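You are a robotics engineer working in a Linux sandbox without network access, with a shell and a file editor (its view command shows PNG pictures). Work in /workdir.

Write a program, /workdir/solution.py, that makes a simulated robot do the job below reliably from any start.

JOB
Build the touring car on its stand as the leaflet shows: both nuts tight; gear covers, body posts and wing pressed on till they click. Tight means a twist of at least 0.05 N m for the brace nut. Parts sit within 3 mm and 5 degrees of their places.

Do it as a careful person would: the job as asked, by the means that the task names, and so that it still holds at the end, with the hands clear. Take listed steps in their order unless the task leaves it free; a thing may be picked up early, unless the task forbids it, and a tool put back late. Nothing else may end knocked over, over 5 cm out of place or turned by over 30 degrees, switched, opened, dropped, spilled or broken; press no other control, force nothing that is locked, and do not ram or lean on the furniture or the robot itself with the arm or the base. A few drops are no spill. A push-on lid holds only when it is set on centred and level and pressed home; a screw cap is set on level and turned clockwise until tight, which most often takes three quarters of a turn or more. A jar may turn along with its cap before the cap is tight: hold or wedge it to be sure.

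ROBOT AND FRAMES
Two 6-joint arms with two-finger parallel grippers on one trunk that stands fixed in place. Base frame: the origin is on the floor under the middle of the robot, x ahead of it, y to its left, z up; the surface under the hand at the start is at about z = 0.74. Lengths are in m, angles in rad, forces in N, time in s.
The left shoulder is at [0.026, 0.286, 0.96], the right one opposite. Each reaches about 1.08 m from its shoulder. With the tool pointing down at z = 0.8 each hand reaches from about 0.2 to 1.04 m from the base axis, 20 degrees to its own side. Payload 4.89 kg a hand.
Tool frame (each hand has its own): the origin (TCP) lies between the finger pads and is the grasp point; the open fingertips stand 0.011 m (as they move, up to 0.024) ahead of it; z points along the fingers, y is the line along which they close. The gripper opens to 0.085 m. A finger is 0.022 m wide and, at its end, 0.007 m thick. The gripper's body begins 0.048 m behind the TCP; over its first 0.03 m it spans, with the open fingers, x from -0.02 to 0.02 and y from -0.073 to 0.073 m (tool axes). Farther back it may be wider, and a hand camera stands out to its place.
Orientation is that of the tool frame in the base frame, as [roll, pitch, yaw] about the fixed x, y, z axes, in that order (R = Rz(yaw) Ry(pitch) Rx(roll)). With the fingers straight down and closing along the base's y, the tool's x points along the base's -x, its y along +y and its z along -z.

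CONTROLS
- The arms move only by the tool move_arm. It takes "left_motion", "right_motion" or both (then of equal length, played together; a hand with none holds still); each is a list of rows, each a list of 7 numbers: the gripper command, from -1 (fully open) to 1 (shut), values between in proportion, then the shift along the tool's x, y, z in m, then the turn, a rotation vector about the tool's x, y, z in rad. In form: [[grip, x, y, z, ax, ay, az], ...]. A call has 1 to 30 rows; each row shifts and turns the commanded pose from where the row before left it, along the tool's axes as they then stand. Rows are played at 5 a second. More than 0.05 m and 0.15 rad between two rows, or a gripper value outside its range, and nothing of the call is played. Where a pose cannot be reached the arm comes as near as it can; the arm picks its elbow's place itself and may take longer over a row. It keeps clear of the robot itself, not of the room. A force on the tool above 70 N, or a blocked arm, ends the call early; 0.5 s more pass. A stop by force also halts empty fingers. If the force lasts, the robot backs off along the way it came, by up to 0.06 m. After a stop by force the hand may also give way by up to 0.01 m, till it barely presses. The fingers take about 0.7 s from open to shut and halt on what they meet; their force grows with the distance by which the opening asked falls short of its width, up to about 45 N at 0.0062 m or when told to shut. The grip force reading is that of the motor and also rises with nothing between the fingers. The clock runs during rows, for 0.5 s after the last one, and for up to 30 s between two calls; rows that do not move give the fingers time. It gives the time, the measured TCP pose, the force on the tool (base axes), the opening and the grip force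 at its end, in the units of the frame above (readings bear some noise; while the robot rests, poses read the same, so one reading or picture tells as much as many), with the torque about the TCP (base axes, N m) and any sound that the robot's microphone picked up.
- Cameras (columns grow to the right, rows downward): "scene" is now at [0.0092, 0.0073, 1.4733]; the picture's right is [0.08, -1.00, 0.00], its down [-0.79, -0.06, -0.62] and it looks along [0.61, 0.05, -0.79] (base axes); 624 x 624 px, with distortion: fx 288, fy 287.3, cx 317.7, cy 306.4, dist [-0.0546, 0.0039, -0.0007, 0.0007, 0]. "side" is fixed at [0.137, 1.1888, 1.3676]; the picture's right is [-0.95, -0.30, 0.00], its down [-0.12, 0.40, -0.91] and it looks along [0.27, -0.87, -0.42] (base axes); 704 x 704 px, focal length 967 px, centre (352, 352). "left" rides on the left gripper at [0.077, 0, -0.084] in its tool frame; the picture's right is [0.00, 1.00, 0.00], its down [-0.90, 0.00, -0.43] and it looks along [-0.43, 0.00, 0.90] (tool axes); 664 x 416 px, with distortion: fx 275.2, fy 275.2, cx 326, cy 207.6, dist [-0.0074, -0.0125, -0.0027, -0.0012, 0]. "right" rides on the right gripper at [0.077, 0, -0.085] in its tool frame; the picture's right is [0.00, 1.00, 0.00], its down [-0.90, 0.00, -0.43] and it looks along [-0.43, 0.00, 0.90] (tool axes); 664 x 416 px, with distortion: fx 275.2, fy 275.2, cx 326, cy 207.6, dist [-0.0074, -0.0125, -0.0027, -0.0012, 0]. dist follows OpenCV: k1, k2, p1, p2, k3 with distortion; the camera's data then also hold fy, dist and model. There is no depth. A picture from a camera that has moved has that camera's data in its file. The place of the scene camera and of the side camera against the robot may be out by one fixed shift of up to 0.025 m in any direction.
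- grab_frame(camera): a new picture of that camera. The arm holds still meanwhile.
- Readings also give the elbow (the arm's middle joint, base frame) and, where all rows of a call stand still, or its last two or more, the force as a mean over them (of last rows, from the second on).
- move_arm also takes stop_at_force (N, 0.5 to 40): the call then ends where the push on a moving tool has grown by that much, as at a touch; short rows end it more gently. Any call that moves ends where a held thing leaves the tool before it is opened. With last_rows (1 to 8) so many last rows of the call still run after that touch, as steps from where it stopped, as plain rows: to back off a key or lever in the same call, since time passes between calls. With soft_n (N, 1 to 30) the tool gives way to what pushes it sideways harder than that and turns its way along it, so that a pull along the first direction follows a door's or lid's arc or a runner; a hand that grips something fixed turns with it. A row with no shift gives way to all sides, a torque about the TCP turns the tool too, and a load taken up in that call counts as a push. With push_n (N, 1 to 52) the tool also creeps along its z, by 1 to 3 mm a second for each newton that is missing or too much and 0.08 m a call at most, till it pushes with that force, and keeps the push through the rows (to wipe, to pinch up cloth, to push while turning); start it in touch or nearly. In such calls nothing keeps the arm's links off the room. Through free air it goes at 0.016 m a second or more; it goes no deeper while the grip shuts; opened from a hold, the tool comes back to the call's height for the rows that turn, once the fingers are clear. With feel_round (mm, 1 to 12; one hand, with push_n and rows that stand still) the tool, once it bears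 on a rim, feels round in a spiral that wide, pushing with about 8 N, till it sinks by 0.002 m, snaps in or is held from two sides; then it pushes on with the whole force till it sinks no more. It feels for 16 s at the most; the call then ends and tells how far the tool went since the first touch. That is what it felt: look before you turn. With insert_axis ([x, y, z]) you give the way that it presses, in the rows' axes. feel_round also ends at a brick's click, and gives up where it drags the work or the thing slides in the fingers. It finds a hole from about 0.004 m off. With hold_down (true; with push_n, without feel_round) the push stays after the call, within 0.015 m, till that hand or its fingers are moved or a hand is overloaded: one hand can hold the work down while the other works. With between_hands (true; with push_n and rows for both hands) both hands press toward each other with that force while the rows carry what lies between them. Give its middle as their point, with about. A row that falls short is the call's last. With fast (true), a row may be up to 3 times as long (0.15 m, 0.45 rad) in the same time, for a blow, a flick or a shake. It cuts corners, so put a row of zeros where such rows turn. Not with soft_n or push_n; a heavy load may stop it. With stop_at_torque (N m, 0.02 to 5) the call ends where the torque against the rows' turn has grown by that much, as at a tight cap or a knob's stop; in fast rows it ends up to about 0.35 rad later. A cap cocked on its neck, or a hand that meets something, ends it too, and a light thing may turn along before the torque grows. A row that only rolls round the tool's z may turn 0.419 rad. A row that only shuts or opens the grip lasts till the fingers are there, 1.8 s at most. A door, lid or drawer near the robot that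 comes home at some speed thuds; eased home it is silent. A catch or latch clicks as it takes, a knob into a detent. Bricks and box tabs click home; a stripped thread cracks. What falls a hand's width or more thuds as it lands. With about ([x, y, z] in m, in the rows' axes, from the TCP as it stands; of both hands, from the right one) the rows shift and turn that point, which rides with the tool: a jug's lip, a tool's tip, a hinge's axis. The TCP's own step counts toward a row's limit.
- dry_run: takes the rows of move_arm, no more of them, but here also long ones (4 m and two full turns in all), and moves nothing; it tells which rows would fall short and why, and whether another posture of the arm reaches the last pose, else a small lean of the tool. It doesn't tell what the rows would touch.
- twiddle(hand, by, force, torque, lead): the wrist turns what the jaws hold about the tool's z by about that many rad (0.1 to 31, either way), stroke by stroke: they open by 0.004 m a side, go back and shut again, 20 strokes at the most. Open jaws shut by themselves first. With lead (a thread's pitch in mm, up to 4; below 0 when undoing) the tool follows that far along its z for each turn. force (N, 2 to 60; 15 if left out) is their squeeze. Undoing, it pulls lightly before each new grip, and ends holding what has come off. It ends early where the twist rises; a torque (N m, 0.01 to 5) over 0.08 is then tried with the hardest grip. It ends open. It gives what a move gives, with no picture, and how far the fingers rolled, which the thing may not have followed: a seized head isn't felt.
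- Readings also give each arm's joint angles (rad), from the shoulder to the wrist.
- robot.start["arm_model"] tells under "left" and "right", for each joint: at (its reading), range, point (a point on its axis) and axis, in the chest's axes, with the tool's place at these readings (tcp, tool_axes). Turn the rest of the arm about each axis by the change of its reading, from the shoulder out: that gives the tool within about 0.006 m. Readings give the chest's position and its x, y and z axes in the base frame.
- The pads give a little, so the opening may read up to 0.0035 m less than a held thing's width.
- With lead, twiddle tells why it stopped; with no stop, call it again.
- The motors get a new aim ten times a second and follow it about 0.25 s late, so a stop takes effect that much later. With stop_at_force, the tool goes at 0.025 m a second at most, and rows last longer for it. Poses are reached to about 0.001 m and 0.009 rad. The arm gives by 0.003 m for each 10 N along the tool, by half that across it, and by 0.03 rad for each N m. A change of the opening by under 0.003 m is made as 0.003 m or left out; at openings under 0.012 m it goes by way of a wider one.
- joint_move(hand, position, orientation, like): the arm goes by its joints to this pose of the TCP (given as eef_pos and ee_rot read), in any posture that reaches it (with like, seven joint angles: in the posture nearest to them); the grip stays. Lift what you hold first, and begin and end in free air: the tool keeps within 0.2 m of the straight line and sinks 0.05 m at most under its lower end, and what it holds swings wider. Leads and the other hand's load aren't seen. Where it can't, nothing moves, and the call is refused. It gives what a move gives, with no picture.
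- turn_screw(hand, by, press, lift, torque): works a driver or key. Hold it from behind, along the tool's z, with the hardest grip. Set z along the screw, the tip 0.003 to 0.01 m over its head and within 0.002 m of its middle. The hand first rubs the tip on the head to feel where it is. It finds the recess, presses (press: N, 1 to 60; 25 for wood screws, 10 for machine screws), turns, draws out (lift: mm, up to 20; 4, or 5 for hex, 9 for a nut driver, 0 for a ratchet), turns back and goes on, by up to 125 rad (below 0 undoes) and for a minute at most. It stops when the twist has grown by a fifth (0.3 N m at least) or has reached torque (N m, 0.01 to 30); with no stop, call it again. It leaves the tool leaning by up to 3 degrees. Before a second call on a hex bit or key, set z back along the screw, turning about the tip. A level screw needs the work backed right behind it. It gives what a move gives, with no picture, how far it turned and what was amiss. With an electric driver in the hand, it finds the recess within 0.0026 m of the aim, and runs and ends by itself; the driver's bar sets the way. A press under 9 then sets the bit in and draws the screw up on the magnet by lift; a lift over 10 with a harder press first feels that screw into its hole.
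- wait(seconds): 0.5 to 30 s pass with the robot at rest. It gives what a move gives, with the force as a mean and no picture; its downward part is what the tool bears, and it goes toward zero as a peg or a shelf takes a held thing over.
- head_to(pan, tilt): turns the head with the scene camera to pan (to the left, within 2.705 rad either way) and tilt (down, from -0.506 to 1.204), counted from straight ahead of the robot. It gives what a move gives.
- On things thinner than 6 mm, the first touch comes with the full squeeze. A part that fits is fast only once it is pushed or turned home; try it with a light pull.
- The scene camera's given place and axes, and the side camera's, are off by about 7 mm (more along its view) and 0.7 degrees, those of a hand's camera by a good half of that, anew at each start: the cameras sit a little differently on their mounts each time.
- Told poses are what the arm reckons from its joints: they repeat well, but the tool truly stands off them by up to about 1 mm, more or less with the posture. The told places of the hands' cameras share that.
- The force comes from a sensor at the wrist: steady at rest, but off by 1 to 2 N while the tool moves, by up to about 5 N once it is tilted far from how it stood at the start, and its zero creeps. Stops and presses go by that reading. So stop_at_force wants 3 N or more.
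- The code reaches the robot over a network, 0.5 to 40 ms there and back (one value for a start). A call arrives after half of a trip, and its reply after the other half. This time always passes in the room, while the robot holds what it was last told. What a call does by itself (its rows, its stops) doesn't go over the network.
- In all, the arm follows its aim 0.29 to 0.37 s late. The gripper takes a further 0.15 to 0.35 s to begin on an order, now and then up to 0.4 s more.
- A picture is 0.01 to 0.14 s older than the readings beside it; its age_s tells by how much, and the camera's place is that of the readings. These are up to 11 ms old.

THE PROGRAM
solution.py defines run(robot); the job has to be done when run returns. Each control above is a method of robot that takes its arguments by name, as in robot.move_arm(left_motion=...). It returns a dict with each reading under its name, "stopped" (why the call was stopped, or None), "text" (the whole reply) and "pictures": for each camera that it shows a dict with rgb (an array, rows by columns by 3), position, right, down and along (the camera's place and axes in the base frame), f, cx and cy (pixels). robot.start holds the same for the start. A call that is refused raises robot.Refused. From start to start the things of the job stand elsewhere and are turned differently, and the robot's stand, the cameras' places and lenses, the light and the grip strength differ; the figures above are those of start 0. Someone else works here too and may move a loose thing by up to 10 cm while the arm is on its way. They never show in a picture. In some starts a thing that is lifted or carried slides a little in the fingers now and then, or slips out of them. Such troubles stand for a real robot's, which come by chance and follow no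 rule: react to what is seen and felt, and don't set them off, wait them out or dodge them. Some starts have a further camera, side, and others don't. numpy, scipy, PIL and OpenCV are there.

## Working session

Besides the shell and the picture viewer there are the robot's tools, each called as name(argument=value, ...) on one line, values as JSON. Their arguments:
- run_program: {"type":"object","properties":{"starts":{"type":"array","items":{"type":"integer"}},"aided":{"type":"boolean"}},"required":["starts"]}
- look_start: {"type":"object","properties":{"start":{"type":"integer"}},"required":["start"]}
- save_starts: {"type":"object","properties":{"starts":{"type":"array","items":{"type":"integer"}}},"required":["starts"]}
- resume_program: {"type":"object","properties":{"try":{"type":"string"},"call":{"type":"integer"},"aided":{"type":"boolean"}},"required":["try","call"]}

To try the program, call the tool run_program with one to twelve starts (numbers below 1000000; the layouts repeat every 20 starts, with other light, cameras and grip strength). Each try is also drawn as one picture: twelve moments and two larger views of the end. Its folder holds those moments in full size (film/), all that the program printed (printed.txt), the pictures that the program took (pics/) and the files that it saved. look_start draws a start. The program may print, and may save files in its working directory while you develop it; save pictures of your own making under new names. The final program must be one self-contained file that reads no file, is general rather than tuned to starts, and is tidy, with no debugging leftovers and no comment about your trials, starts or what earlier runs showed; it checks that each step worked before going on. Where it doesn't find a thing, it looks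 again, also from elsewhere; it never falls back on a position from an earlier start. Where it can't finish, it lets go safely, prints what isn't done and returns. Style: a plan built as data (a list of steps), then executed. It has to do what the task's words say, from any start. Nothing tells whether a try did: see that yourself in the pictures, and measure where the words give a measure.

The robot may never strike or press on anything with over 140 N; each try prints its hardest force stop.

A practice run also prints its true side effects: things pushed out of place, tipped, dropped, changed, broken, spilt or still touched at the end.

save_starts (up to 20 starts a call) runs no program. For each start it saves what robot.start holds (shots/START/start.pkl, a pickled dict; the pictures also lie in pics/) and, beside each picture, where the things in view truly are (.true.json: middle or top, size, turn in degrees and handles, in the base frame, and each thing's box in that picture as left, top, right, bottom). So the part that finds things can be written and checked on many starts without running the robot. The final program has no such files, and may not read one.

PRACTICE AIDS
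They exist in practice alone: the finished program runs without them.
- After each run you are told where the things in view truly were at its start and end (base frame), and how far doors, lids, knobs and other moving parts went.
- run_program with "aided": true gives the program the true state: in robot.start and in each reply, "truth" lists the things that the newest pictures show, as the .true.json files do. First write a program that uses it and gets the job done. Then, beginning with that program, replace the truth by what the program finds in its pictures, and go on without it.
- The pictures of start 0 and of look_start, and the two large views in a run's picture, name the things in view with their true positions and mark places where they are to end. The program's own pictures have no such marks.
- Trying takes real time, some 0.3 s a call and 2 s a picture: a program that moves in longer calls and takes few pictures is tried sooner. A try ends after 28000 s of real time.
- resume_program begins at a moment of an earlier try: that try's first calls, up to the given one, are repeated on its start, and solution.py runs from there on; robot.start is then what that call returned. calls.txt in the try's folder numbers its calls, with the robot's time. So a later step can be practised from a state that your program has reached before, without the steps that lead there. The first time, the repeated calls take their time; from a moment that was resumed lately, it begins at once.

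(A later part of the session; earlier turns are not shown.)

```bash
cd /workdir && cat src/f_grasp.py src/z_plan.py
```

```text
# ---------------------------------------------------------------------------
# Choosing how to take a part and where to bring it
# ---------------------------------------------------------------------------

# Where the pads can bear on each part: the axis they close along and the box between them.
PINCHES = dict(
    battery=[(1, (-36, 36), (-15, 15), (2, 19)), (0, (-36, 36), (-15, 15), (2, 19)), (2, (-36, 36), (-15, 15), (0, 19))],
    brace=[(1, (-18, 18), (-4, 4), (4, 12)), (1, (-50, 50), (-7, 7), (0, 4))],
    nut=[(1, (-1, 1), (-8, 8), (3, 13)), (2, (-3, 3), (-3, 3), (0, 13))],
    control=[(1, (-15, 15), (-13, 13), (0, 18)), (0, (-15, 15), (-13, 13), (0, 20)), (2, (-15, 15), (-13, 13), (0, 20))],
    servo=[(1, (-7.5, 7.5), (-16, 16), (0, 27)), (0, (-7.5, 7.5), (-16, 16), (0, 27))],
    receiver=[(1, (-10, 10), (-13, 13), (2, 16)), (0, (-10, 10), (-13, 13), (2, 16)), (2, (-10, 10), (-13, 13), (0, 16))],
    motor=[(0, (-22, 32), (-5, 5), (-6, 6)), (1, (-22, 22), (-14, 14), (-1, 1))],
    axle=[(0, (-3, 3), ys, (-1, 1)) for ys in ((-58, -17), (17, 58))],
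    shaft=[(1, (-70, 50), (-3, 3), (-1, 1))],
    cover=[(1, (-26, 26), (-20, 20), (0, 12.5)), (0, (-26, 26), (-20, 20), (0, 12.5))],
    deck=[(1, (-20, 20), (-5, 5), (3, 13)), (1, (-60, 60), (-11, 11), (0, 3))],
    post=[(1, (-1, 1), (-6.5, 6.5), (0, 19)), (2, (-2, 2), (-2, 2), (0, 32))],
    wing=[(0, (-10.3, 20), (-46, 46), (21.5, 29)), (1, (-5.85, 5.85), (-9.4, 9.4), (0, 19))],
    bumper=[(0, (-14, 11), (-32, 32), (0, 16)), (2, (-10, 11), (-30, 30), (0, 16))],
)
HALF_TURN = pose_of(rot=turn(Z, math.pi))
APPROACH = 26  # how far from a part the hand takes its last look
STEEPEST = 56 * DEG  # the tool's greatest lean
CHANCE = np.random.default_rng(0)  # varies how parts are laid down, so that a second try differs from the first


@dataclass(eq=False)
class Grasp:
    """A pose of the tool in a part's frame, the width between the pads, and a cost for its weaknesses."""
    tool: np.ndarray
    width: float
    cost: float


@dataclass(eq=False)
class Move:
    """How a hand is to take a part that lies at the pose, and where it is to leave it: at the target, which is
    a resting place in the base frame if aside, else a seat in the car's frame."""
    hand: Hand
    pose: np.ndarray
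    grasp: Grasp
    opening: float
    pull: np.ndarray
    target: np.ndarray
    release: float
    aside: bool


@functools.cache
def grasps_at(kind, pinch, along):
    """The grasps of one pinch in which the fingers point along the given direction of the part."""
    axis, *spans = pinch
    close, width = np.eye(3)[axis], np.ptp(spans[axis])
    frame = np.c_[cross(close, along), close, along]
    grid = [[np.mean(span)] if k == axis else np.linspace(*span, round(np.ptp(span) / 1.5) + 1) for k, span in enumerate(spans)]
    (us, middles, vs), mass = (np.array(list(itertools.product(*grid))) @ frame).T, kind.mass_point @ frame
    start = np.clip(mass[0], us.min(), us.max()) if np.ptp(us) > 12 else us.mean()
    found = []
    for centre in start + np.array([0, -2, 2, -4, 4, -8, 8, -14, 14, -22, 22, -30, 30, -38, 38]):
        under = np.abs(us - centre) < 10
        for depth in (2.5, 3.5, 5, 6, 7, 9, 12, 16) if under.any() and np.ptp(us[under]) > min(5.5, np.ptp(us) - 0.1) else ():
            tip = vs[under].min() + depth
            held = under & (vs < tip - 0.9)
            u, v = us[held], vs[held]
            extent, bearing = math.hypot(u.max() - u.min(), v.max() - v.min()), u.mean()
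            cost = (0.09 * max(0, 9 - depth) ** 2 + 0.02 * depth + 25 / (extent + 2)
                    + 0.05 * (bearing - centre) ** 2 + 0.08 * abs(bearing - mass[0]))
            found.append(Grasp(pose_of(frame @ [centre, middles[0], tip - tip_reach(width)], frame), width, cost))
    return found


def grasps(kind, up):
    """The grasps in which the tool doesn't lean too far while that direction of the part points up."""
    found = []
    for pinch in PINCHES[kind.name]:
        for angle in range(0, 360, 15):
            along = turn(np.eye(3)[pinch[0]], angle * DEG) @ (X if pinch[0] == 2 else -Z)
            if along @ up < -math.cos(STEEPEST):
                found += grasps_at(kind, pinch, tuple(along))
    return found


@functools.cache
def encloses(kind, grasp):
    """Whether the fingers get round the part without touching it elsewhere."""
    return gap(gripper_shape(round(grasp.width + 2)), grasp.tool, [(kind.shape, np.eye(4))], 0.5) > 0.2


def equivalents(kind, pose):
    """The poses in which the part looks the same; one that is round about a level axis keeps its z up."""
    if kind.spin is None:
        return [pose, pose @ HALF_TURN][:1 + kind.twin]
    axis, top = pose[:3, :3] @ kind.spin, X if kind.spin[2] else Z
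    up = unit(np.cross(np.cross(axis, Z + 0.03 * X * (abs(axis[2]) > 0.99)), axis))
    level = pose_of(pose[:3, 3], np.c_[axis, up, np.cross(axis, up)] @ np.c_[kind.spin, top, np.cross(kind.spin, top)].T)
    if kind.spin[2]:
        return [level @ pose_of(rot=turn(Z, angle * DEG)) for angle in range(0, 360, 30 if abs(axis[2]) > 0.7 else 180)]
    return [level, level @ HALF_TURN][:1 + kind.twin]


def backed(tool):
    return tool @ pose_of(-APPROACH * Z)


def lean(tool):
    return math.acos(np.clip(-tool[2, 2], -1, 1))


def finger_room(tools, width, things, margins):
    """The best opening for the fingers at these tool poses and a cost for its tightness. The first of the things
    is the room, whose surfaces they may come nearer to."""
    def clearance(opening, others, least):
        for tool in tools:
            least = gap(gripper_shape(round(opening)), tool, others, least, enough=0.8) if least > 0.8 else least
        return least

    ground, play, opening = clearance(width, things[:1], 3), 0, width
    for margin in margins if ground > 0.8 and clearance(width, things[1:], 1) > 0.8 else ():
        if margin / 2 > play and width + margin <= OPEN and clearance(width + margin, things[:1], 1) > 0.8:
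            clear = clearance(width + margin, things[1:], min(margin / 2, 4))
            play, opening = max((play, opening), (clear + 0.01 * margin, width + margin))
    return opening, 6 / play + 3 / ground - 2.45 if play > 0.9 else math.inf


def arm_room(hand, tools, bench, things):
    """Whether the arm reaches the tool poses, and higher up, with its wrist and camera clear."""
    return (all(hand.reaches(tool, bench.mat[2, 3]) for tool in tools + [shifted(tools[-1], 50 * Z)])
            and all(gap(*shape, things, 7) > 6 for tool in tools for shape in hand.arm(tool)))


def way_out(kind, pose, things):
    """The level pull, mostly none, after which the part can be lifted freely."""
    def tightest(ways):
        return min(gap(kind.shape, shifted(pose, way), things, 2, enough=-3) for way in ways)

    rises, now = np.outer((3, 6, 12, 24), Z), tightest([Z])
    if tightest(rises) > min(now, 1.2) - 0.8:
        return np.zeros(3)
    for length in (4, 8, 12, 18, 26):
        pulls = [length * turn(Z, angle * DEG) @ X + Z for angle in range(0, 360, 30)]
        room, pull = max(((tightest(pull + rises), pull) for pull in pulls
                          if tightest([0.5 * pull, pull]) > min(now, 0.6) - 0.5), key=lambda pair: pair[0], default=(0, None))
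        if room > 1.9:
            return pull
    return np.zeros(3)


def edge_poses(bench, kind):
    """Poses in which a toppled part leans out over the mat's edge behind the car, so that a finger can get under it."""
    pose = kind.resting(kind.toppled, 0, np.zeros(3))
    corners = moved(pose, kind.shape.corners)
    x = MAT.corners[:, 0].max() - 5 - corners[corners[:, 2] < 0.5, 0].max()
    return [bench.mat @ shifted(pose, (x, y, 0)) for y in range(-130, 41, 10)]


def free_poses(bench, kind, up, things):
    """Poses in which the part lies on the mat with that side up, between the two arms and away from the car,
    the roomiest first. A tippy part is stood on its rear edge, from which it settles without rocking over."""
    if kind.tippy and up is kind.toppled:
        return edge_poses(bench, kind)
    up = turn(Y, -2.5 * DEG) @ up if kind.tippy and up is Z else up
    taken = KDTree(np.vstack([moved(inverse(bench.mat) @ at, shape.points[::3]) for shape, at in things[1:]])[:, :2])
    places, found = grid((294, 14), (77, 7), (0, 1)) - 154 * Y, []
    for yaw in range(0, 360, 45):
        pose = kind.resting(up, yaw * DEG, np.zeros(3))
        spots = places[:, None] + moved(pose, kind.shape.points[::len(kind.shape.points) // 40 + 1])
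        fine = ((bench.level(moved(bench.mat, spots)) == bench.mat[2, 3])
                & ((spots[..., 1] < -100) | (np.abs(spots[..., 0]) > 190))).all(axis=1)
        room = taken.query(spots[fine, :, :2])[0].min(axis=1).clip(0, 45)
        costs = 0.08 * np.abs(moved(bench.mat, places[fine])[:, 1]) - room + CHANCE.uniform(0, 8)
        found += [(costs[k], bench.mat @ shifted(pose, places[fine][k])) for k in np.argsort(costs)[:40] if room[k] > 6]
    return [pose for _, pose in sorted(found, key=lambda pair: pair[0])]


def restings(bench, things, poses, hand, kind, grasp):
    """A way to lay the part down in one of the poses, as (cost, pose, opening to let go).
    Where the fingers would meet the mat first, it is let go from a little higher."""
    release = min(OPEN, grasp.width + 10)
    for pose in poses:
        drop = max(0, bench.mat[2, 3] + 1 - lowest([(gripper_shape(round(grasp.width)), pose @ grasp.tool)]))
        target = shifted(pose, drop * Z)
        tools = [target @ grasp.tool, shifted(target @ grasp.tool, 20 * Z)]
        if drop > 7:
            break
        if (not bench.wariness(tools[0]) and arm_room(hand, tools, bench, things) and gap(kind.shape, target, things[1:], 6) > 5
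                and gap(gripper_shape(round(release)), tools[0], things[1:], 5) > 4):
            return [((4 if kind.tippy else 1.5) * drop, target, release)]
    return []


class Planner:
    """Finds the cheapest moves for a loose part."""

    def __init__(self, bench, hands, part):
        self.bench, self.hands, self.kind = bench, hands, part.kind
        self.things = bench.obstacles(but=part)
        self.pull = way_out(part.kind, part.pose, bench.things(but=part))
        poses = equivalents(part.kind, part.pose)
        self.options = [(grasp.cost + 5 * lean(pose @ grasp.tool) ** 2, pose, grasp)
                        for pose in poses[:(len(poses) + 1) // 2] for grasp in grasps(part.kind, pose[2, :3])]

    def to_seat(self, seat, fussy):
        """The move that brings the part straight to its seat, if there is one; if fussy, only with a firm grasp."""
        steepest = 1 * DEG if seat.screwed else 16 * DEG if fussy else 46 * DEG
        options = [(cost + 9 * lean(grasp.tool) ** 2, pose, grasp, seat) for cost, pose, grasp in self.options
                   if lean(grasp.tool) < steepest and grasp.cost < (6 if fussy else 12)
                   and not (seat.screwed and abs(grasp.tool[0, 3]) > 0.1)]
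        return self.cheapest(options, self.seatings, aside=False)

    def aside(self):
        """The move to a free place within reach of both hands, where the part lies upright, or else so that
        it can be turned upright from there."""
        bench, kind, things = self.bench, self.kind, self.things
        for ups in [[Z, kind.toppled], [-X], [-Z], [X, Y, -Y]] if kind.tippy else [[Z], [X, -X, Y, -Y]]:
            rests = [(up, free_poses(bench, kind, up, things)) for up in ups if any(kind.apart(up, rest) < 15 * DEG for rest in kind.ups)]
            options = [(cost + 5 * angle_between(-up, grasp.tool[:3, 2]) ** 2, pose, grasp, poses)
                       for cost, pose, grasp in self.options for up, poses in rests
                       if abs(up @ grasp.tool[:3, 1]) < 0.1 and up @ grasp.tool[:3, 2] < -math.cos(STEEPEST)]
            if move := self.cheapest(options, lambda hand, grasp, poses, _: restings(bench, things, poses, hand, kind, grasp), aside=True):
                return move
        return None

    def cheapest(self, options, ends, aside):
        best, bound = None, math.inf
        for cost, pose, grasp, end in sorted(options, key=lambda option: option[0]):
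            if cost + 1 > bound:
                break
            tool = pose @ grasp.tool
            takers = [(hand, flip) for hand in self.hands for flip in (np.eye(4), HALF_TURN)
                      if hand.reaches(tool @ flip, self.bench.mat[2, 3])]
            if not takers or not encloses(self.kind, grasp):
                continue
            way = [tool, backed(tool), shifted(tool, self.pull + 10 * Z)]
            opening, tightness = finger_room(way, grasp.width, self.things, (12, 7, 4))
            for hand, flip in takers:
                if cost + tightness < bound and arm_room(hand, [at @ flip for at in way], self.bench, self.things):
                    held = Grasp(grasp.tool @ flip, grasp.width, grasp.cost)
                    so_far = cost + tightness + hand.strain(tool @ flip) + self.bench.wariness(tool @ flip)
                    for more, target, release in ends(hand, held, end, bound - so_far):
                        if so_far + more < bound:
                            bound = so_far + more
                            best = Move(hand, pose, held, opening, self.pull, target, release, aside)
        return best

    def seatings(self, hand, grasp, seat, bound):
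        """A way to seat the part with this grasp, as (cost, pose in the car's frame, opening to let go)."""
        found = []
        for target in seat.poses:
            tool = target @ grasp.tool
            if hand.reaches(self.bench.car @ tool, self.bench.mat[2, 3]):
                eye = (tool @ hand.mount)[:3, 3]
                outlook = 0.015 * math.hypot(eye[0] - 0.7 * target[0, 3], eye[1]) + 0.02 * max(0, 70 - eye[2] + tool[2, 3])
                found.append((outlook + hand.strain(self.bench.car @ tool) + self.bench.wariness(self.bench.car @ tool), target))
        for cost, target in sorted(found, key=lambda pair: pair[0]):
            tools = [self.bench.car @ shifted(target, way) @ grasp.tool for way in [np.zeros(3), *seat.way]]
            if cost < bound:
                release, tightness = finger_room(tools, grasp.width, self.things, (8, 4))
                if cost + tightness < bound and arm_room(hand, tools, self.bench, self.things):
                    bound = cost + tightness
                    yield bound, target, release
# ---------------------------------------------------------------------------
# The leaflet
# ---------------------------------------------------------------------------

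PLAN = [
    Step('battery', [Seat('battery', (14, -35, 22), entry=6)]),
    Step('battery brace', [Seat('brace', (14, -35, 41), entry=12)]),
    Step('brace nuts', [Seat('nut', (x, -35, 45), entry=8, proud=4.5, push=5, screwed=True) for x in (-32, 60)]),
    Step('speed control', [Seat('control', (-16.5, 33, 22), entry=6)]),
    Step('steering servo', [Seat('servo', (-55.3, 33, 22), entry=6)]),
    Step('receiver', [Seat('receiver', (-56, -35, 22), entry=6)]),
    Step('motor', [Seat('motor', (30, 27.1, 41.6), entry=14)]),
    Step('axles', [Seat('axle', (x, 0, 41.6), entry=18) for x in (-100, 100)]),
    Step('drive shaft', [Seat('shaft', (0, 0, 42.1), entry=14.5)]),
    Step('gear covers', [Seat('cover', (x, 0, 46.75), entry=4.75, proud=1.1) for x in (-100, 100)],
         spots=((-100, 59.25, 0), (100, 59.25, 0))),
    Step('top deck', [Seat('deck', (0, 0, 62.7), entry=11.8, push=4)]),
    Step('body posts', [Seat('post', (x, 0, 65.7), entry=8.8, proud=1.4, push=5) for x in (-131, 131)],
         spots=((-131, 97.7, 0), (131, 97.7, 0))),
    Step('wing', [Seat('wing', (152.2, 0, 51), entry=11, proud=2, push=5)], spots=((-95, 65.7, 0), (155, 80.7, 8))),
    Step('bumper', [Seat('bumper', (-151.5, 0, 22), entry=17.6, push=5, dodge=(-6, 0))]),
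]


def run(robot):
    builder, to_do = Builder(robot), list(PLAN)
    watch(robot, builder)  #dbg
    try:
        builder.take_stock()
        while to_do:
            builder.carry_out(to_do[0])
            to_do.pop(0)
        print('The car is built.')
    except (Trouble, robot.Refused) as trouble:
        print(f'Stopped: {trouble}. Not done: {", ".join(step.title for step in to_do)}.')
    finally:  #dbg
        store()  #dbg
    try:
        builder.leave()
    except (Trouble, robot.Refused) as trouble:
        print(f'The hands could not be taken clear: {trouble}.')
    last_look(builder)  #dbg
```

```bash
cd /workdir && cat src/a_geom.py src/b_shapes.py src/c_kinds.py
```

```text
import collections
import functools
import itertools
import math
from dataclasses import dataclass

import cv2
import numpy as np
from scipy.optimize import least_squares
from scipy.spatial import ConvexHull, KDTree
from scipy.spatial.transform import Rotation

# ---------------------------------------------------------------------------
# Poses are 4 x 4 matrices; lengths are in mm, angles in rad.
# ---------------------------------------------------------------------------

X, Y, Z = np.eye(3)
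DEG = math.pi / 180


def unit(v):
    return v / np.linalg.norm(v, axis=-1, keepdims=True)


def cross(a, b):
    return np.array([a[1] * b[2] - a[2] * b[1], a[2] * b[0] - a[0] * b[2], a[0] * b[1] - a[1] * b[0]])


def turn(axis, angle):
    return cv2.Rodrigues(np.asarray(axis, float) * angle)[0]


def rotvec(rot):
    return Rotation.from_matrix(rot[:3, :3]).as_rotvec()


def pose_of(at=(0, 0, 0), rot=None):
    pose = np.eye(4)
    pose[:3, 3] = at
    if rot is not None:
        pose[:3, :3] = rot
    return pose


def inverse(pose):
    return pose_of(-pose[:3, :3].T @ pose[:3, 3], pose[:3, :3].T)


def moved(pose, points):
    return np.asarray(points, float) @ pose[:3, :3].T + pose[:3, 3]


def shifted(pose, by):
    return pose_of(pose[:3, 3] + by, pose[:3, :3])


def nudged(pose, step):
    """The pose after a shift step[:3] and a turn step[3:], both in its own axes."""
    return pose @ pose_of(step[:3], turn(step[3:], 1.0))


def offset(start, end):
    """The step that nudges start onto end."""
    between = inverse(start) @ end
    return np.r_[between[:3, 3], rotvec(between)]


def heading(pose):
    return math.atan2(pose[1, 0], pose[0, 0])


def angle_between(a, b):
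    return math.atan2(math.hypot(*cross(a, b)), np.dot(a, b))


def swing(a, b):
    """The least rotation that takes direction a to direction b."""
    axis = np.cross(a, b)
    if np.linalg.norm(axis) < 1e-9:
        axis = np.cross(a, X if abs(a[0]) < 0.9 else Y)
    return turn(unit(axis), angle_between(a, b))


# ---------------------------------------------------------------------------
# Shapes: unions of convex solids
# ---------------------------------------------------------------------------

@dataclass
class Solid:
    corners: np.ndarray
    colour: str
    traced: bool = True  # its edges show well in pictures


def box(xs, ys, zs, colour, traced=True):
    return Solid(np.array(list(itertools.product(xs, ys, zs)), float), colour, traced)


def prism(outline, axis, span, colour, traced=True):
    """A convex outline drawn out along axis 0, 1 or 2."""
    return Solid(np.array([np.insert(np.array(p, float), axis, s) for p in outline for s in span]), colour, traced)


def rod(axis, centre, profile, colour, traced=True):
    """A turned solid; profile lists (place along the axis, diameter)."""
    sides = 24 if max(d for _, d in profile) > 9 else 16
    angles = np.arange(sides) * 2 * math.pi / sides
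    ring = np.c_[np.cos(angles), np.sin(angles)] / (1 + math.cos(math.pi / sides))
    return Solid(np.vstack([np.insert(ring * d + centre, axis, s, axis=1) for s, d in profile]), colour, traced)


def mirrored(solids, axis):
    flip = 1 - 2 * np.eye(3)[axis]
    return solids + [Solid(s.corners * flip, s.colour, s.traced) for s in solids]


def squashed(shape, frame, factor):
    """The shape, shrunk by the factor along the y axis of the frame."""
    squash = frame @ np.diag([1, factor, 1, 1]) @ inverse(frame)
    return Shape([Solid(moved(squash, s.corners), s.colour, s.traced) for s in shape.solids])


def within(points, low, high):
    inside = (points > low) & (points < high)
    return points[inside[:, 0] & inside[:, 1] & inside[:, 2]]


def faces_and_edges(corners):
    """The face planes of a convex solid and its edges (two ends, two faces)."""
    hull = ConvexHull(corners)
    same = np.abs(hull.equations[:, None] - hull.equations[None]).max(axis=2) < 1e-6
    first, face = np.unique(same.argmax(axis=1), return_inverse=True)
    edges = [(*corners[np.delete(hull.simplices[i], k)], face[i], face[j])
             for i, around in enumerate(hull.neighbors) for k, j in enumerate(around) if face[i] < face[j]]
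    return hull.equations[first], edges


class Shape:
    """Convex solids with sample points along their edges, which are rounded by the fillet; marks are the rims
    of holes in a face."""

    def __init__(self, solids, marks=(), spacing=1.5, fillet=0.45):
        self.solids, self.marks = solids, marks
        self.corners = np.vstack([s.corners for s in solids])
        ends = np.cumsum([0] + [len(s.corners) for s in solids])
        self.spans = [slice(a, b) for a, b in zip(ends, ends[1:])]
        self.low, self.high = self.corners.min(axis=0), self.corners.max(axis=0)
        self.middle = (self.low + self.high) / 2
        self.radius = np.linalg.norm(self.corners - self.middle, axis=1).max()
        planes, samples, self.first_plane = [], [], []
        for k, solid in enumerate(solids):
            faces, edges = faces_and_edges(solid.corners)
            self.first_plane.append(len(planes))
            for a, b, i, j in edges if solid.traced else ():
                length = np.linalg.norm(b - a)
                count = max(1, round(length / spacing))
                shared = [*(b - a) / length, *faces[i, :3], *faces[j, :3], k, len(planes) + i, len(planes) + j]
                samples += [[*point, *shared] for point in a + np.outer((np.arange(count) + 0.5) / count, b - a)]
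            planes += list(faces)
        self.planes = np.array(planes)
        self.faces = np.split(self.planes, self.first_plane[1:])
        self.centres = np.array([s.corners.mean(axis=0) for s in solids])
        self.radii = np.array([np.linalg.norm(s.corners - c, axis=1).max() for s, c in zip(solids, self.centres)])
        self.bounds = np.array([(s.corners.min(axis=0), s.corners.max(axis=0)) for s in solids])
        samples = np.array(samples).reshape(-1, 15)
        samples = samples[~self._seams(samples)]
        for centre, normal, diameter in marks:
            frame = swing(Z, np.array(normal, float))
            rim = [np.r_[centre + frame @ [math.cos(a), math.sin(a), 0] * diameter / 2,
                         frame @ [-math.sin(a), math.cos(a), 0], normal, np.zeros(3), -1, -1, -1]
                   for a in np.arange(0, 2 * math.pi, spacing / diameter)]
            samples = np.vstack([samples, rim])
        self.points, self.tangents, self.normals_a, self.normals_b = np.split(samples[:, :12], 4, axis=1)
        self.outline = np.vstack([self.corners, self.points])
        self.owner = samples[:, 12].astype(int)  #dbg
        self.plane_ids = samples[:, 13:].astype(int)  #dbg
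        cosines = np.einsum('ij,ij->i', self.normals_a, self.normals_b)
        self.rounded = cosines > math.cos(24 * DEG)
        inset = (np.sqrt(2 / (1 + cosines.clip(-0.3))) - 1) * self.normals_b.any(axis=1)
        self.traces = self.points - fillet * inset[:, None] * unit(self.normals_a + self.normals_b)

    def _seams(self, samples):
        """Which samples lie where one face runs on flush into another of the same colour."""
        points, tangents, first, second = np.split(samples[:, :12], 4, axis=1)
        colours = np.array([s.colour for s in self.solids])
        alike = colours[samples[:, 12].astype(int)][:, None] == colours[None]
        seam = self.distances(points).min(axis=1, initial=1) < -0.05
        for normal, other in ((first, second), (second, first)):
            onward = np.cross(tangents, normal)
            onward *= np.sign(np.einsum('ij,ij->i', onward, other))[:, None]
            under = (self.distances(points + 0.2 * onward - 0.03 * normal) < 0) & alike
            over = self.distances(points + 0.2 * onward + 0.03 * normal) < 0
            seam |= under.any(axis=1) & ~over.any(axis=1)
        return seam

    def distances(self, points):
        """A lower bound of the signed distance from each point to each solid."""
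        return np.maximum.reduceat(points @ self.planes[:, :3].T + self.planes[:, 3], self.first_plane, axis=1)

    def nearest(self, points, limit):
        """The least of these distances, or the limit."""
        points = within(points, self.low - limit, self.high + limit)
        least = limit
        if len(points):
            close = (self.bounds[:, 0] < points.max(axis=0) + limit) & (self.bounds[:, 1] > points.min(axis=0) - limit)
            for k in np.flatnonzero(close.all(axis=1)):
                near = within(points, self.bounds[k, 0] - limit, self.bounds[k, 1] + limit)
                if len(near):
                    least = min(least, (self.faces[k][:, :3] @ near.T + self.faces[k][:, 3:]).max(axis=0).min())
        return least

    def hides(self, eye, points, slack=0.4):
        """Which points lie behind a solid as seen from the eye."""
        rays, to_solids = points - eye, self.centres - eye
        lengths = np.linalg.norm(rays, axis=1)
        cones = np.sqrt(np.maximum(np.sum(to_solids ** 2, axis=1) - self.radii ** 2, 0))
        passing = to_solids @ rays.T >= np.where(cones > 0, cones, -np.inf)[:, None] * lengths
        hidden = np.zeros(len(points), bool)
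        for k in np.flatnonzero(passing.any(axis=1)):
            index, planes = np.flatnonzero(passing[k] & ~hidden), self.faces[k]
            slope = planes[:, :3] @ rays[index].T + 1e-12
            crossing = -(planes[:, :3] @ eye + planes[:, 3] + 0.02)[:, None] / slope
            enter, leave = np.where(slope < 0, crossing, 0).max(axis=0), np.where(slope > 0, crossing, 9).min(axis=0)
            hidden[index] = (enter < leave) & (enter < 1 - slack / lengths[index])
        return hidden

    def edges_seen(self, eye):
        """The indices of the samples that make an edge in a picture taken from the eye."""
        rays = unit(self.points - eye)
        a = np.einsum('ij,ij->i', rays, self.normals_a) < 0
        b = np.einsum('ij,ij->i', rays, self.normals_b) < 0
        lengthwise = np.abs(np.einsum('ij,ij->i', rays, self.tangents)) > 0.95
        index = np.flatnonzero(np.where(self.rounded, a != b, a | b) & ~lengthwise)
        return index[~self.hides(eye, self.points[index])]


def lowest(things):
    return min(moved(pose, shape.corners)[:, 2].min() for shape, pose in things)


def highest(things):
    return max(moved(pose, shape.corners)[:, 2].max() for shape, pose in things)


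def gap(shape, pose, things, limit, enough=0):
    """The least distance, up to the limit, between the shape at that pose and the things (shape, pose).
    An overlap is negative and is measured only until it is deeper than enough."""
    least, to_shape = limit, inverse(pose)
    between = to_shape @ np.array([at for _, at in things])
    middles, halves = np.array([(other.middle, other.high - other.middle) for other, _ in things]).swapaxes(0, 1)[..., None]
    apart = np.abs((between[:, :3, :3] @ middles)[..., 0] + between[:, :3, 3] - shape.middle)
    spare = apart - (np.abs(between[:, :3, :3]) @ halves)[..., 0] - (shape.high - shape.middle)
    for k in np.flatnonzero(spare.max(axis=1) < limit):
        other = things[k][0]
        least = min(least, shape.nearest(moved(between[k], other.points), max(least, 0)))
        if least >= enough:
            least = min(least, other.nearest(moved(inverse(between[k]), shape.outline), max(least, 0)))
        if least < enough:
            break
    return least
# ---------------------------------------------------------------------------
# The kit. The car's frame lies on the mat under the chassis: x to the rear, z up.
# ---------------------------------------------------------------------------

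PLATE = 22.0


def rounded(a, b, corner):
    return [(sx * (a - dx), sy * (b - dy)) for sx in (-1, 1) for sy in (-1, 1) for dx, dy in ((0, corner), (corner, 0))]


def block(a, b, top, colour, chamfer=1.5):
    """A box with a chamfer round its foot."""
    levels = ((chamfer, 0), (0, chamfer), (0, top))
    return Solid(np.array([(sx * (a - c), sy * (b - c), z) for sx in (-1, 1) for sy in (-1, 1) for c, z in levels]), colour)


def tray(x, y, length, width):
    section = ((0, 0), (0, 4.5), (1.5, 6), (2.4, 6), (2.4, 0))
    wall = lambda centre, half, side: [(centre + side * (half + out), PLATE + up) for out, up in section]
    a, b = length / 2, width / 2
    return ([prism(wall(y, b, side), 0, (x - a - 2.4, x + a + 2.4), 'black') for side in (-1, 1)]
            + [prism(wall(x, a, side), 1, (y - b, y + b), 'black') for side in (-1, 1)])


def chassis_shape():
    plate = [prism(outline, 2, (18.4, PLATE), 'white') for outline in (
        [(sx * x, sy * y) for sx in (-1, 1) for sy in (-1, 1) for x, y in ((70.6, 54), (87.6, 22))],
        [(x, s * 22) for s in (-1, 1) for x in (-130, -87.6)],
        [(x, s * y) for s in (-1, 1) for x, y in ((-130, 22), (-142, 30), (-160, 30))],
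        [(x, s * y) for s in (-1, 1) for x, y in ((87.6, 22), (140, 22), (160, 10))])]
    gearbox = mirrored([box((77, 93.5), (12.2, 17), (PLATE, 51.5), 'black'),
                        box((93.5, 106.5), (12.2, 17), (PLATE, 35.5), 'black'),
                        box((106.5, 123), (12.2, 17), (PLATE, 51.5), 'black'),
                        box((77, 80.5), (4.5, 12.2), (PLATE, 51.5), 'black')], 1)
    gearbox += [box((77, 80.5), (-4.5, 4.5), (PLATE, 37), 'black'),
                box((120, 123), (-12.2, 12.2), (PLATE, 51.5), 'black'),
                rod(2, (131, 0), [(PLATE, 9), (61.5, 9)], 'red'),
                rod(2, (131, 0), [(61.5, 5.5), (74.5, 5.5)], 'white')]
    studs = [solid for x in (-32, 60) for solid in (rod(2, (x, -35), [(PLATE, 9), (40.3, 9)], 'red'),
                                                    rod(2, (x, -35), [(40.3, 4), (53, 4)], 'white'))]
    cradle = [box((x - 2.8, x + 2.8), ys, (PLATE, top), 'red') for x in (16, 44)
              for ys, top in (((9.1, 12.6), 44), ((12.6, 41.6), 27.5), ((41.6, 45.1), 44))]
    cradle += [box(xs, (20.1, 34.1), (PLATE, 33), 'red') for xs in ((4.5, 7.5), (52.5, 55.5))]
    ends = mirrored([rod(2, (-151.5, 16), [(PLATE, 5.6), (40, 5.6)], 'black')], 1)
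    ends += [box((146.2, 157.8), (-9, 9), (PLATE, 51), 'black'), box((149.7, 154.3), (-5.7, 5.7), (51, 62), 'black')]
    trays = tray(14, -35, 73.2, 31.2) + tray(-56, -35, 21.2, 27.2) + tray(-55.3, 33, 16.4, 33.2) + tray(-16.5, 33, 31.2, 27.2)
    return Shape(plate + mirrored(gearbox, 0) + studs + cradle + ends + trays, spacing=2)


def fixture_shape():
    """What stands fixed on the mat: the stand with its pegs, and the rests and chocks for loose parts."""
    def lump(x, y, length, width, top):
        return box((x - length / 2, x + length / 2), (y - width / 2, y + width / 2), (0, top), 'grey')

    stand = [lump(40, 57.5, 12, 4, 21), lump(90, 29, 5, 5, 21)]
    chocks = [lump(x, 70, 5, 18, 3) for x in (225.5, 259)]
    paired = mirrored(stand + chocks, 1) + [lump(90, -130, 6, 28, 8), lump(322, -20, 4, 4, 4)]
    brace_rests = [lump(x, -197, 6, 20, 8) for x in (-197.5, -133)]
    cradle = [lump(x, y, 5, width, top) for x in (114, 142) for y, width, top in ((-213.5, 3.5, 19), (-197.5, 28.5, 3), (-181.5, 3.5, 19))]
    shaft_rests = [lump(x, -198, 6, 13, 20) for x in (208, 339)]
    return Shape(mirrored(paired, 0) + brace_rests + cradle + shaft_rests + [lump(0, 0, 114, 60, 19)], spacing=2)


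def holes(places, faces, diameter):
    return [((*place, z), normal, diameter) for place in places for z, normal in zip(faces, (-Z, Z))]


CHASSIS, FIXTURES = chassis_shape(), fixture_shape()
MAT = box((-365, 365), (-246, 94), (-8, 0), 'grey', traced=False)
ROOM = Shape([MAT, box((-900, 1500), (-700, 400), (-60, -8), 'green', traced=False),  # table
              prism([(122, -8), (240, 208), (340, -8)], 0, (-168, 168), 'white'),  # leaflet
              box((-900, 1500), (380, 500), (-8, 900), 'white', traced=False),  # wall
              box((-400, 400), (200, 380), (480, 900), 'grey', traced=False),  # shelf
              box((545, 1500), (-60, 380), (-8, 70), 'grey', traced=False),  # the next table's things
              box((545, 1500), (120, 380), (70, 250), 'white', traced=False)], spacing=8)

SHAPES = dict(
    battery=Shape([block(36, 15, 19, 'purple')]),
    brace=Shape([prism(rounded(54, 7, 1.5), 2, (0, 4), 'yellow'), box((-18, 18), (-4, 4), (4, 12), 'yellow')],
                holes([(-46, 0), (46, 0)], (0, 4), 5)),
    nut=Shape([rod(2, (0, 0), [(0, 10), (3, 10)], 'brass'), rod(2, (0, 0), [(3, 16), (13, 16)], 'brass')],
              holes([(0, 0)], (0, 13), 4.2), spacing=1),
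    control=Shape([box((-15, 15), (-13, 13), (0, 8.5), 'black'), box((-15, 15), (-13, 13), (8.5, 11.5), 'green')]
                  + [box((-15, 15), (y - 0.9, y + 0.9), (11.5, 20), 'green') for y in np.linspace(-11.6, 11.6, 7)]),
    servo=Shape([box((-7.5, 7.5), (-16, 16), (0, 27), 'blue'), rod(2, (0, -10), [(27, 11), (30, 11)], 'black'),
                 prism([(4, -14), (4, -6), (-15, -8), (-15, -12)], 2, (30, 32.5), 'white')]),
    receiver=Shape([block(10, 13, 16, 'white')]),
    motor=Shape([rod(0, (0, 0), [(-22, 28), (-15, 28)], 'black'), rod(0, (0, 0), [(-15, 28), (22, 28)], 'white'),
                 rod(0, (0, 0), [(22, 3), (26, 3)], 'white'), rod(0, (0, 0), [(26, 17.5), (32, 17.5)], 'brass')]),
    axle=Shape([rod(1, (0, 0), [(-3, 25.5), (3, 25.5)], 'cream')]
               + mirrored([rod(1, (0, 0), [(3, 22), (9.5, 22), (11, 19.5)], 'cream'),
                           rod(1, (0, 0), [(11, 12), (17, 12)], 'white'), rod(1, (0, 0), [(17, 6), (58, 6)], 'white'),
                           rod(1, (0, 0), [(58, 54), (61, 60), (79, 60), (82, 54)], 'black')], 1),
               [((0, s * y, 0), (0, s * out, 0), 46) for s in (-1, 1) for y, out in ((58, -1), (82, 1))]),
    shaft=Shape([rod(0, (0, 0), [(-76, 6), (56, 6)], 'red'), rod(0, (0, 0), [(56, 36.5), (62, 36.5)], 'white'),
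                 rod(0, (0, 0), [(62, 6), (76, 6)], 'red')]
                + mirrored([rod(0, (0, 0), [(76, 8), (81, 8)], 'white'),
                            rod(0, (0, 0), [(81, 10.5), (82, 10.5), (86, 6)], 'grey')], 0)),
    cover=Shape([box((-26, 26), (-20, 20), (10, 12.5), 'orange')]
                + mirrored([box((-26, 26), (17.5, 20), (0, 10), 'orange')], 1)
                + mirrored([box((23.5, 26), (-17.5, 17.5), (0, 10), 'orange')], 0)),
    deck=Shape([prism(rounded(140, 11, 3), 2, (0, 3), 'black'), box((-20, 20), (-5, 5), (3, 13), 'green')],
               holes([(-131, 0), (131, 0)], (0, 3), 6.5), spacing=2),
    post=Shape([rod(2, (0, 0), [(0, 13), (19, 13), (20, 11)], 'white'), rod(2, (0, 0), [(20, 6.4), (32, 5.2)], 'white')],
               [((0, 0, 0), -Z, 7)], spacing=1),
    wing=Shape([box((-5.85, 5.85), (-9.4, 9.4), (0, 21), 'teal'),
                prism([(-10.3, 21.3), (-10.3, 27.8), (20, 32.2), (20, 28)], 1, (-48, 48), 'teal')]
               + mirrored([prism([(-11, 18.3), (-11, 30.4), (21.6, 36.3), (21.6, 18.3)], 1, (48, 50), 'teal')], 1)),
    bumper=Shape([prism([(-16.2, 0)] + [(x, s * y) for s in (-1, 1) for x, y in
                                        ((-12.6, 27), (-3, 44), (0, 46), (8.5, 46), (11, 43.5))], 2, (0, 16), 'grey')],
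                 holes([(0, -16), (0, 16)], (0, 16), 7)),
)


def tip_reach(opening):
    """How far the fingertips stand ahead of the TCP."""
    return math.sqrt(57.5 ** 2 - (opening / 2 - 5.5) ** 2) - 33


@functools.cache
def gripper_shape(opening):
    """Fingers and palm in the tool's frame."""
    tip, pad = tip_reach(opening), opening / 2
    finger = [box((-11, 11), (pad, pad + 7.5), (tip - 37.5, tip), 'black'),
              prism([(pad + 7.5, tip - 6), (pad + 13, tip - 6), (pad + 32, tip - 43), (pad + 7.5, tip - 43)],
                    0, (-8, 8), 'black'),
              prism([(pad, tip - 37.5), (pad + 32, tip - 41), (pad + 32, tip - 55), (42, -75), (0, -75), (0, -48)],
                    0, (-20, 20), 'black')]
    return Shape(mirrored(finger, 1), spacing=3)


WRIST_SHAPE = Shape([rod(2, (0, 0), [(-150, 90), (-104, 80), (-70, 76)], 'black'),
                     rod(2, (0, 0), [(-300, 100), (-150, 90)], 'black'),
                     box((-57, 100), (-15, 15), (-121, -84), 'black')], spacing=8)
JOINTS_SHAPE = Shape([rod(0, (0, 0), [(-50, 84), (160, 84)], 'black'), rod(1, (100, 0), [(-45, 84), (190, 84)], 'black')], spacing=8)
@dataclass(eq=False)
class Kind:
    """A sort of part. key is the colour it is noticed by; spin is the axis it is round about, if any;
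    twin says that a half turn about its z leaves it the same, plain that its top and bottom look much alike,
    soft that it squashes in a grip, tippy that it easily topples toward its x."""
    name: str
    key: str
    spin: np.ndarray = None
    twin: bool = False
    plain: bool = False
    soft: bool = False
    tippy: bool = False
    count: int = 1

    def __post_init__(self):
        self.shape = SHAPES[self.name]
        hulls = [ConvexHull(s.corners) for s in self.shape.solids]
        keyed = np.array([h.area * (s.colour == self.key) for h, s in zip(hulls, self.shape.solids)])
        self.key_point = np.average(self.shape.centres, axis=0, weights=keyed)
        self.key_area = keyed.sum() / 4
        self.mass_point = np.average(self.shape.centres, axis=0, weights=[h.volume for h in hulls])
        self.ups = self.resting_ways()
        self.toppled = max(self.ups, key=lambda up: up @ (Z - X))

    def resting_ways(self):
        """The directions that can point up while the part lies still, upright first."""
        around = np.array([np.cos(np.arange(24) * 15 * DEG), np.sin(np.arange(24) * 15 * DEG), np.zeros(24)])
        ups = [Z]
        for plane in faces_and_edges(self.shape.corners)[0]:
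            foot = self.shape.corners[self.shape.corners @ plane[:3] + plane[3] > -0.3]
            wide = ((foot - self.mass_point) @ swing(Z, plane[:3]) @ around).max(axis=0).min() > 0.4
            if wide and all(self.apart(-plane[:3], up) > 12 * DEG for up in ups):
                ups.append(-plane[:3])
        return ups

    def apart(self, a, b):
        """The angle between two directions of the part, as far as its symmetry tells them apart."""
        if self.spin is not None:
            return abs(angle_between(a, self.spin) - angle_between(b, self.spin))
        return min(angle_between(a, b * flip) for flip in ([1, 1, 1], [-1, -1, 1])[:1 + self.twin])

    def resting(self, up, yaw, place):
        """The pose in which the part lies with its key point over the place."""
        rot = turn(Z, yaw) @ swing(up, Z)
        x, y, _ = rot @ self.key_point
        return pose_of(place - np.array([x, y, (self.shape.corners @ up).min()]), rot)


KINDS = {kind.name: kind for kind in (
    Kind('axle', 'cream', spin=Y, twin=True, count=2), Kind('deck', 'green', twin=True), Kind('shaft', 'red', spin=X),
    Kind('battery', 'purple', twin=True, plain=True), Kind('wing', 'teal', tippy=True), Kind('cover', 'orange', twin=True, count=2),
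    Kind('brace', 'yellow', twin=True), Kind('servo', 'blue'), Kind('control', 'green', twin=True),
    Kind('motor', 'white', spin=X), Kind('bumper', 'grey', plain=True, soft=True), Kind('nut', 'brass', spin=Z, count=2),
    Kind('receiver', 'white', twin=True, plain=True), Kind('post', 'white', spin=Z, count=2))}


@dataclass(eq=False)
class Part:
    """One part. Its pose is in the base frame while it is loose and in the car's once it is fitted;
    it is None while the part is in a hand or has not been found."""
    kind: Kind
    pose: np.ndarray = None
    fitted: bool = False
    last_seen: np.ndarray = None


class Bench:
    """What is known of the workplace. The mat's frame is the car's, but stays put when the chassis shifts."""

    def __init__(self, car):
        self.car = car
        self.mat = pose_of(car[:3, 3], turn(Z, heading(car)))
        self.parts = [Part(kind) for kind in KINDS.values() for _ in range(kind.count)]
        self.mishaps = []

    def wariness(self, tool):
        """A cost for tool poses like those at which something went wrong before."""
        steps = [np.abs(offset(pose, tool)) for pose in self.mishaps]
        return 2.5 * sum(step[:3].max() < 15 and step[3:].max() < 12 * DEG for step in steps)

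    def things(self, but=None):
        """The shapes on the mat with their poses."""
        return [(CHASSIS, self.car), (FIXTURES, self.mat)] + [
            (part.kind.shape, self.car @ part.pose if part.fitted else part.pose)
            for part in self.parts if part.pose is not None and part is not but]

    def obstacles(self, but=None):
        return [(ROOM, self.mat)] + self.things(but)

    def level(self, points):
        """The height of the mat or the table under the points."""
        low, high = MAT.corners.min(axis=0), MAT.corners.max(axis=0)
        local = moved(inverse(self.mat), points)
        return self.mat[2, 3] + low[2] * ((local < low + 4) | (local > high - 4))[..., :2].any(axis=-1)

    def holds(self, place):
        """Whether a part of the kit can lie there."""
        x, y, _ = moved(inverse(self.mat), place)
        return abs(x) < 530 and -300 < y < (125 if abs(x) < 175 else 260)
```

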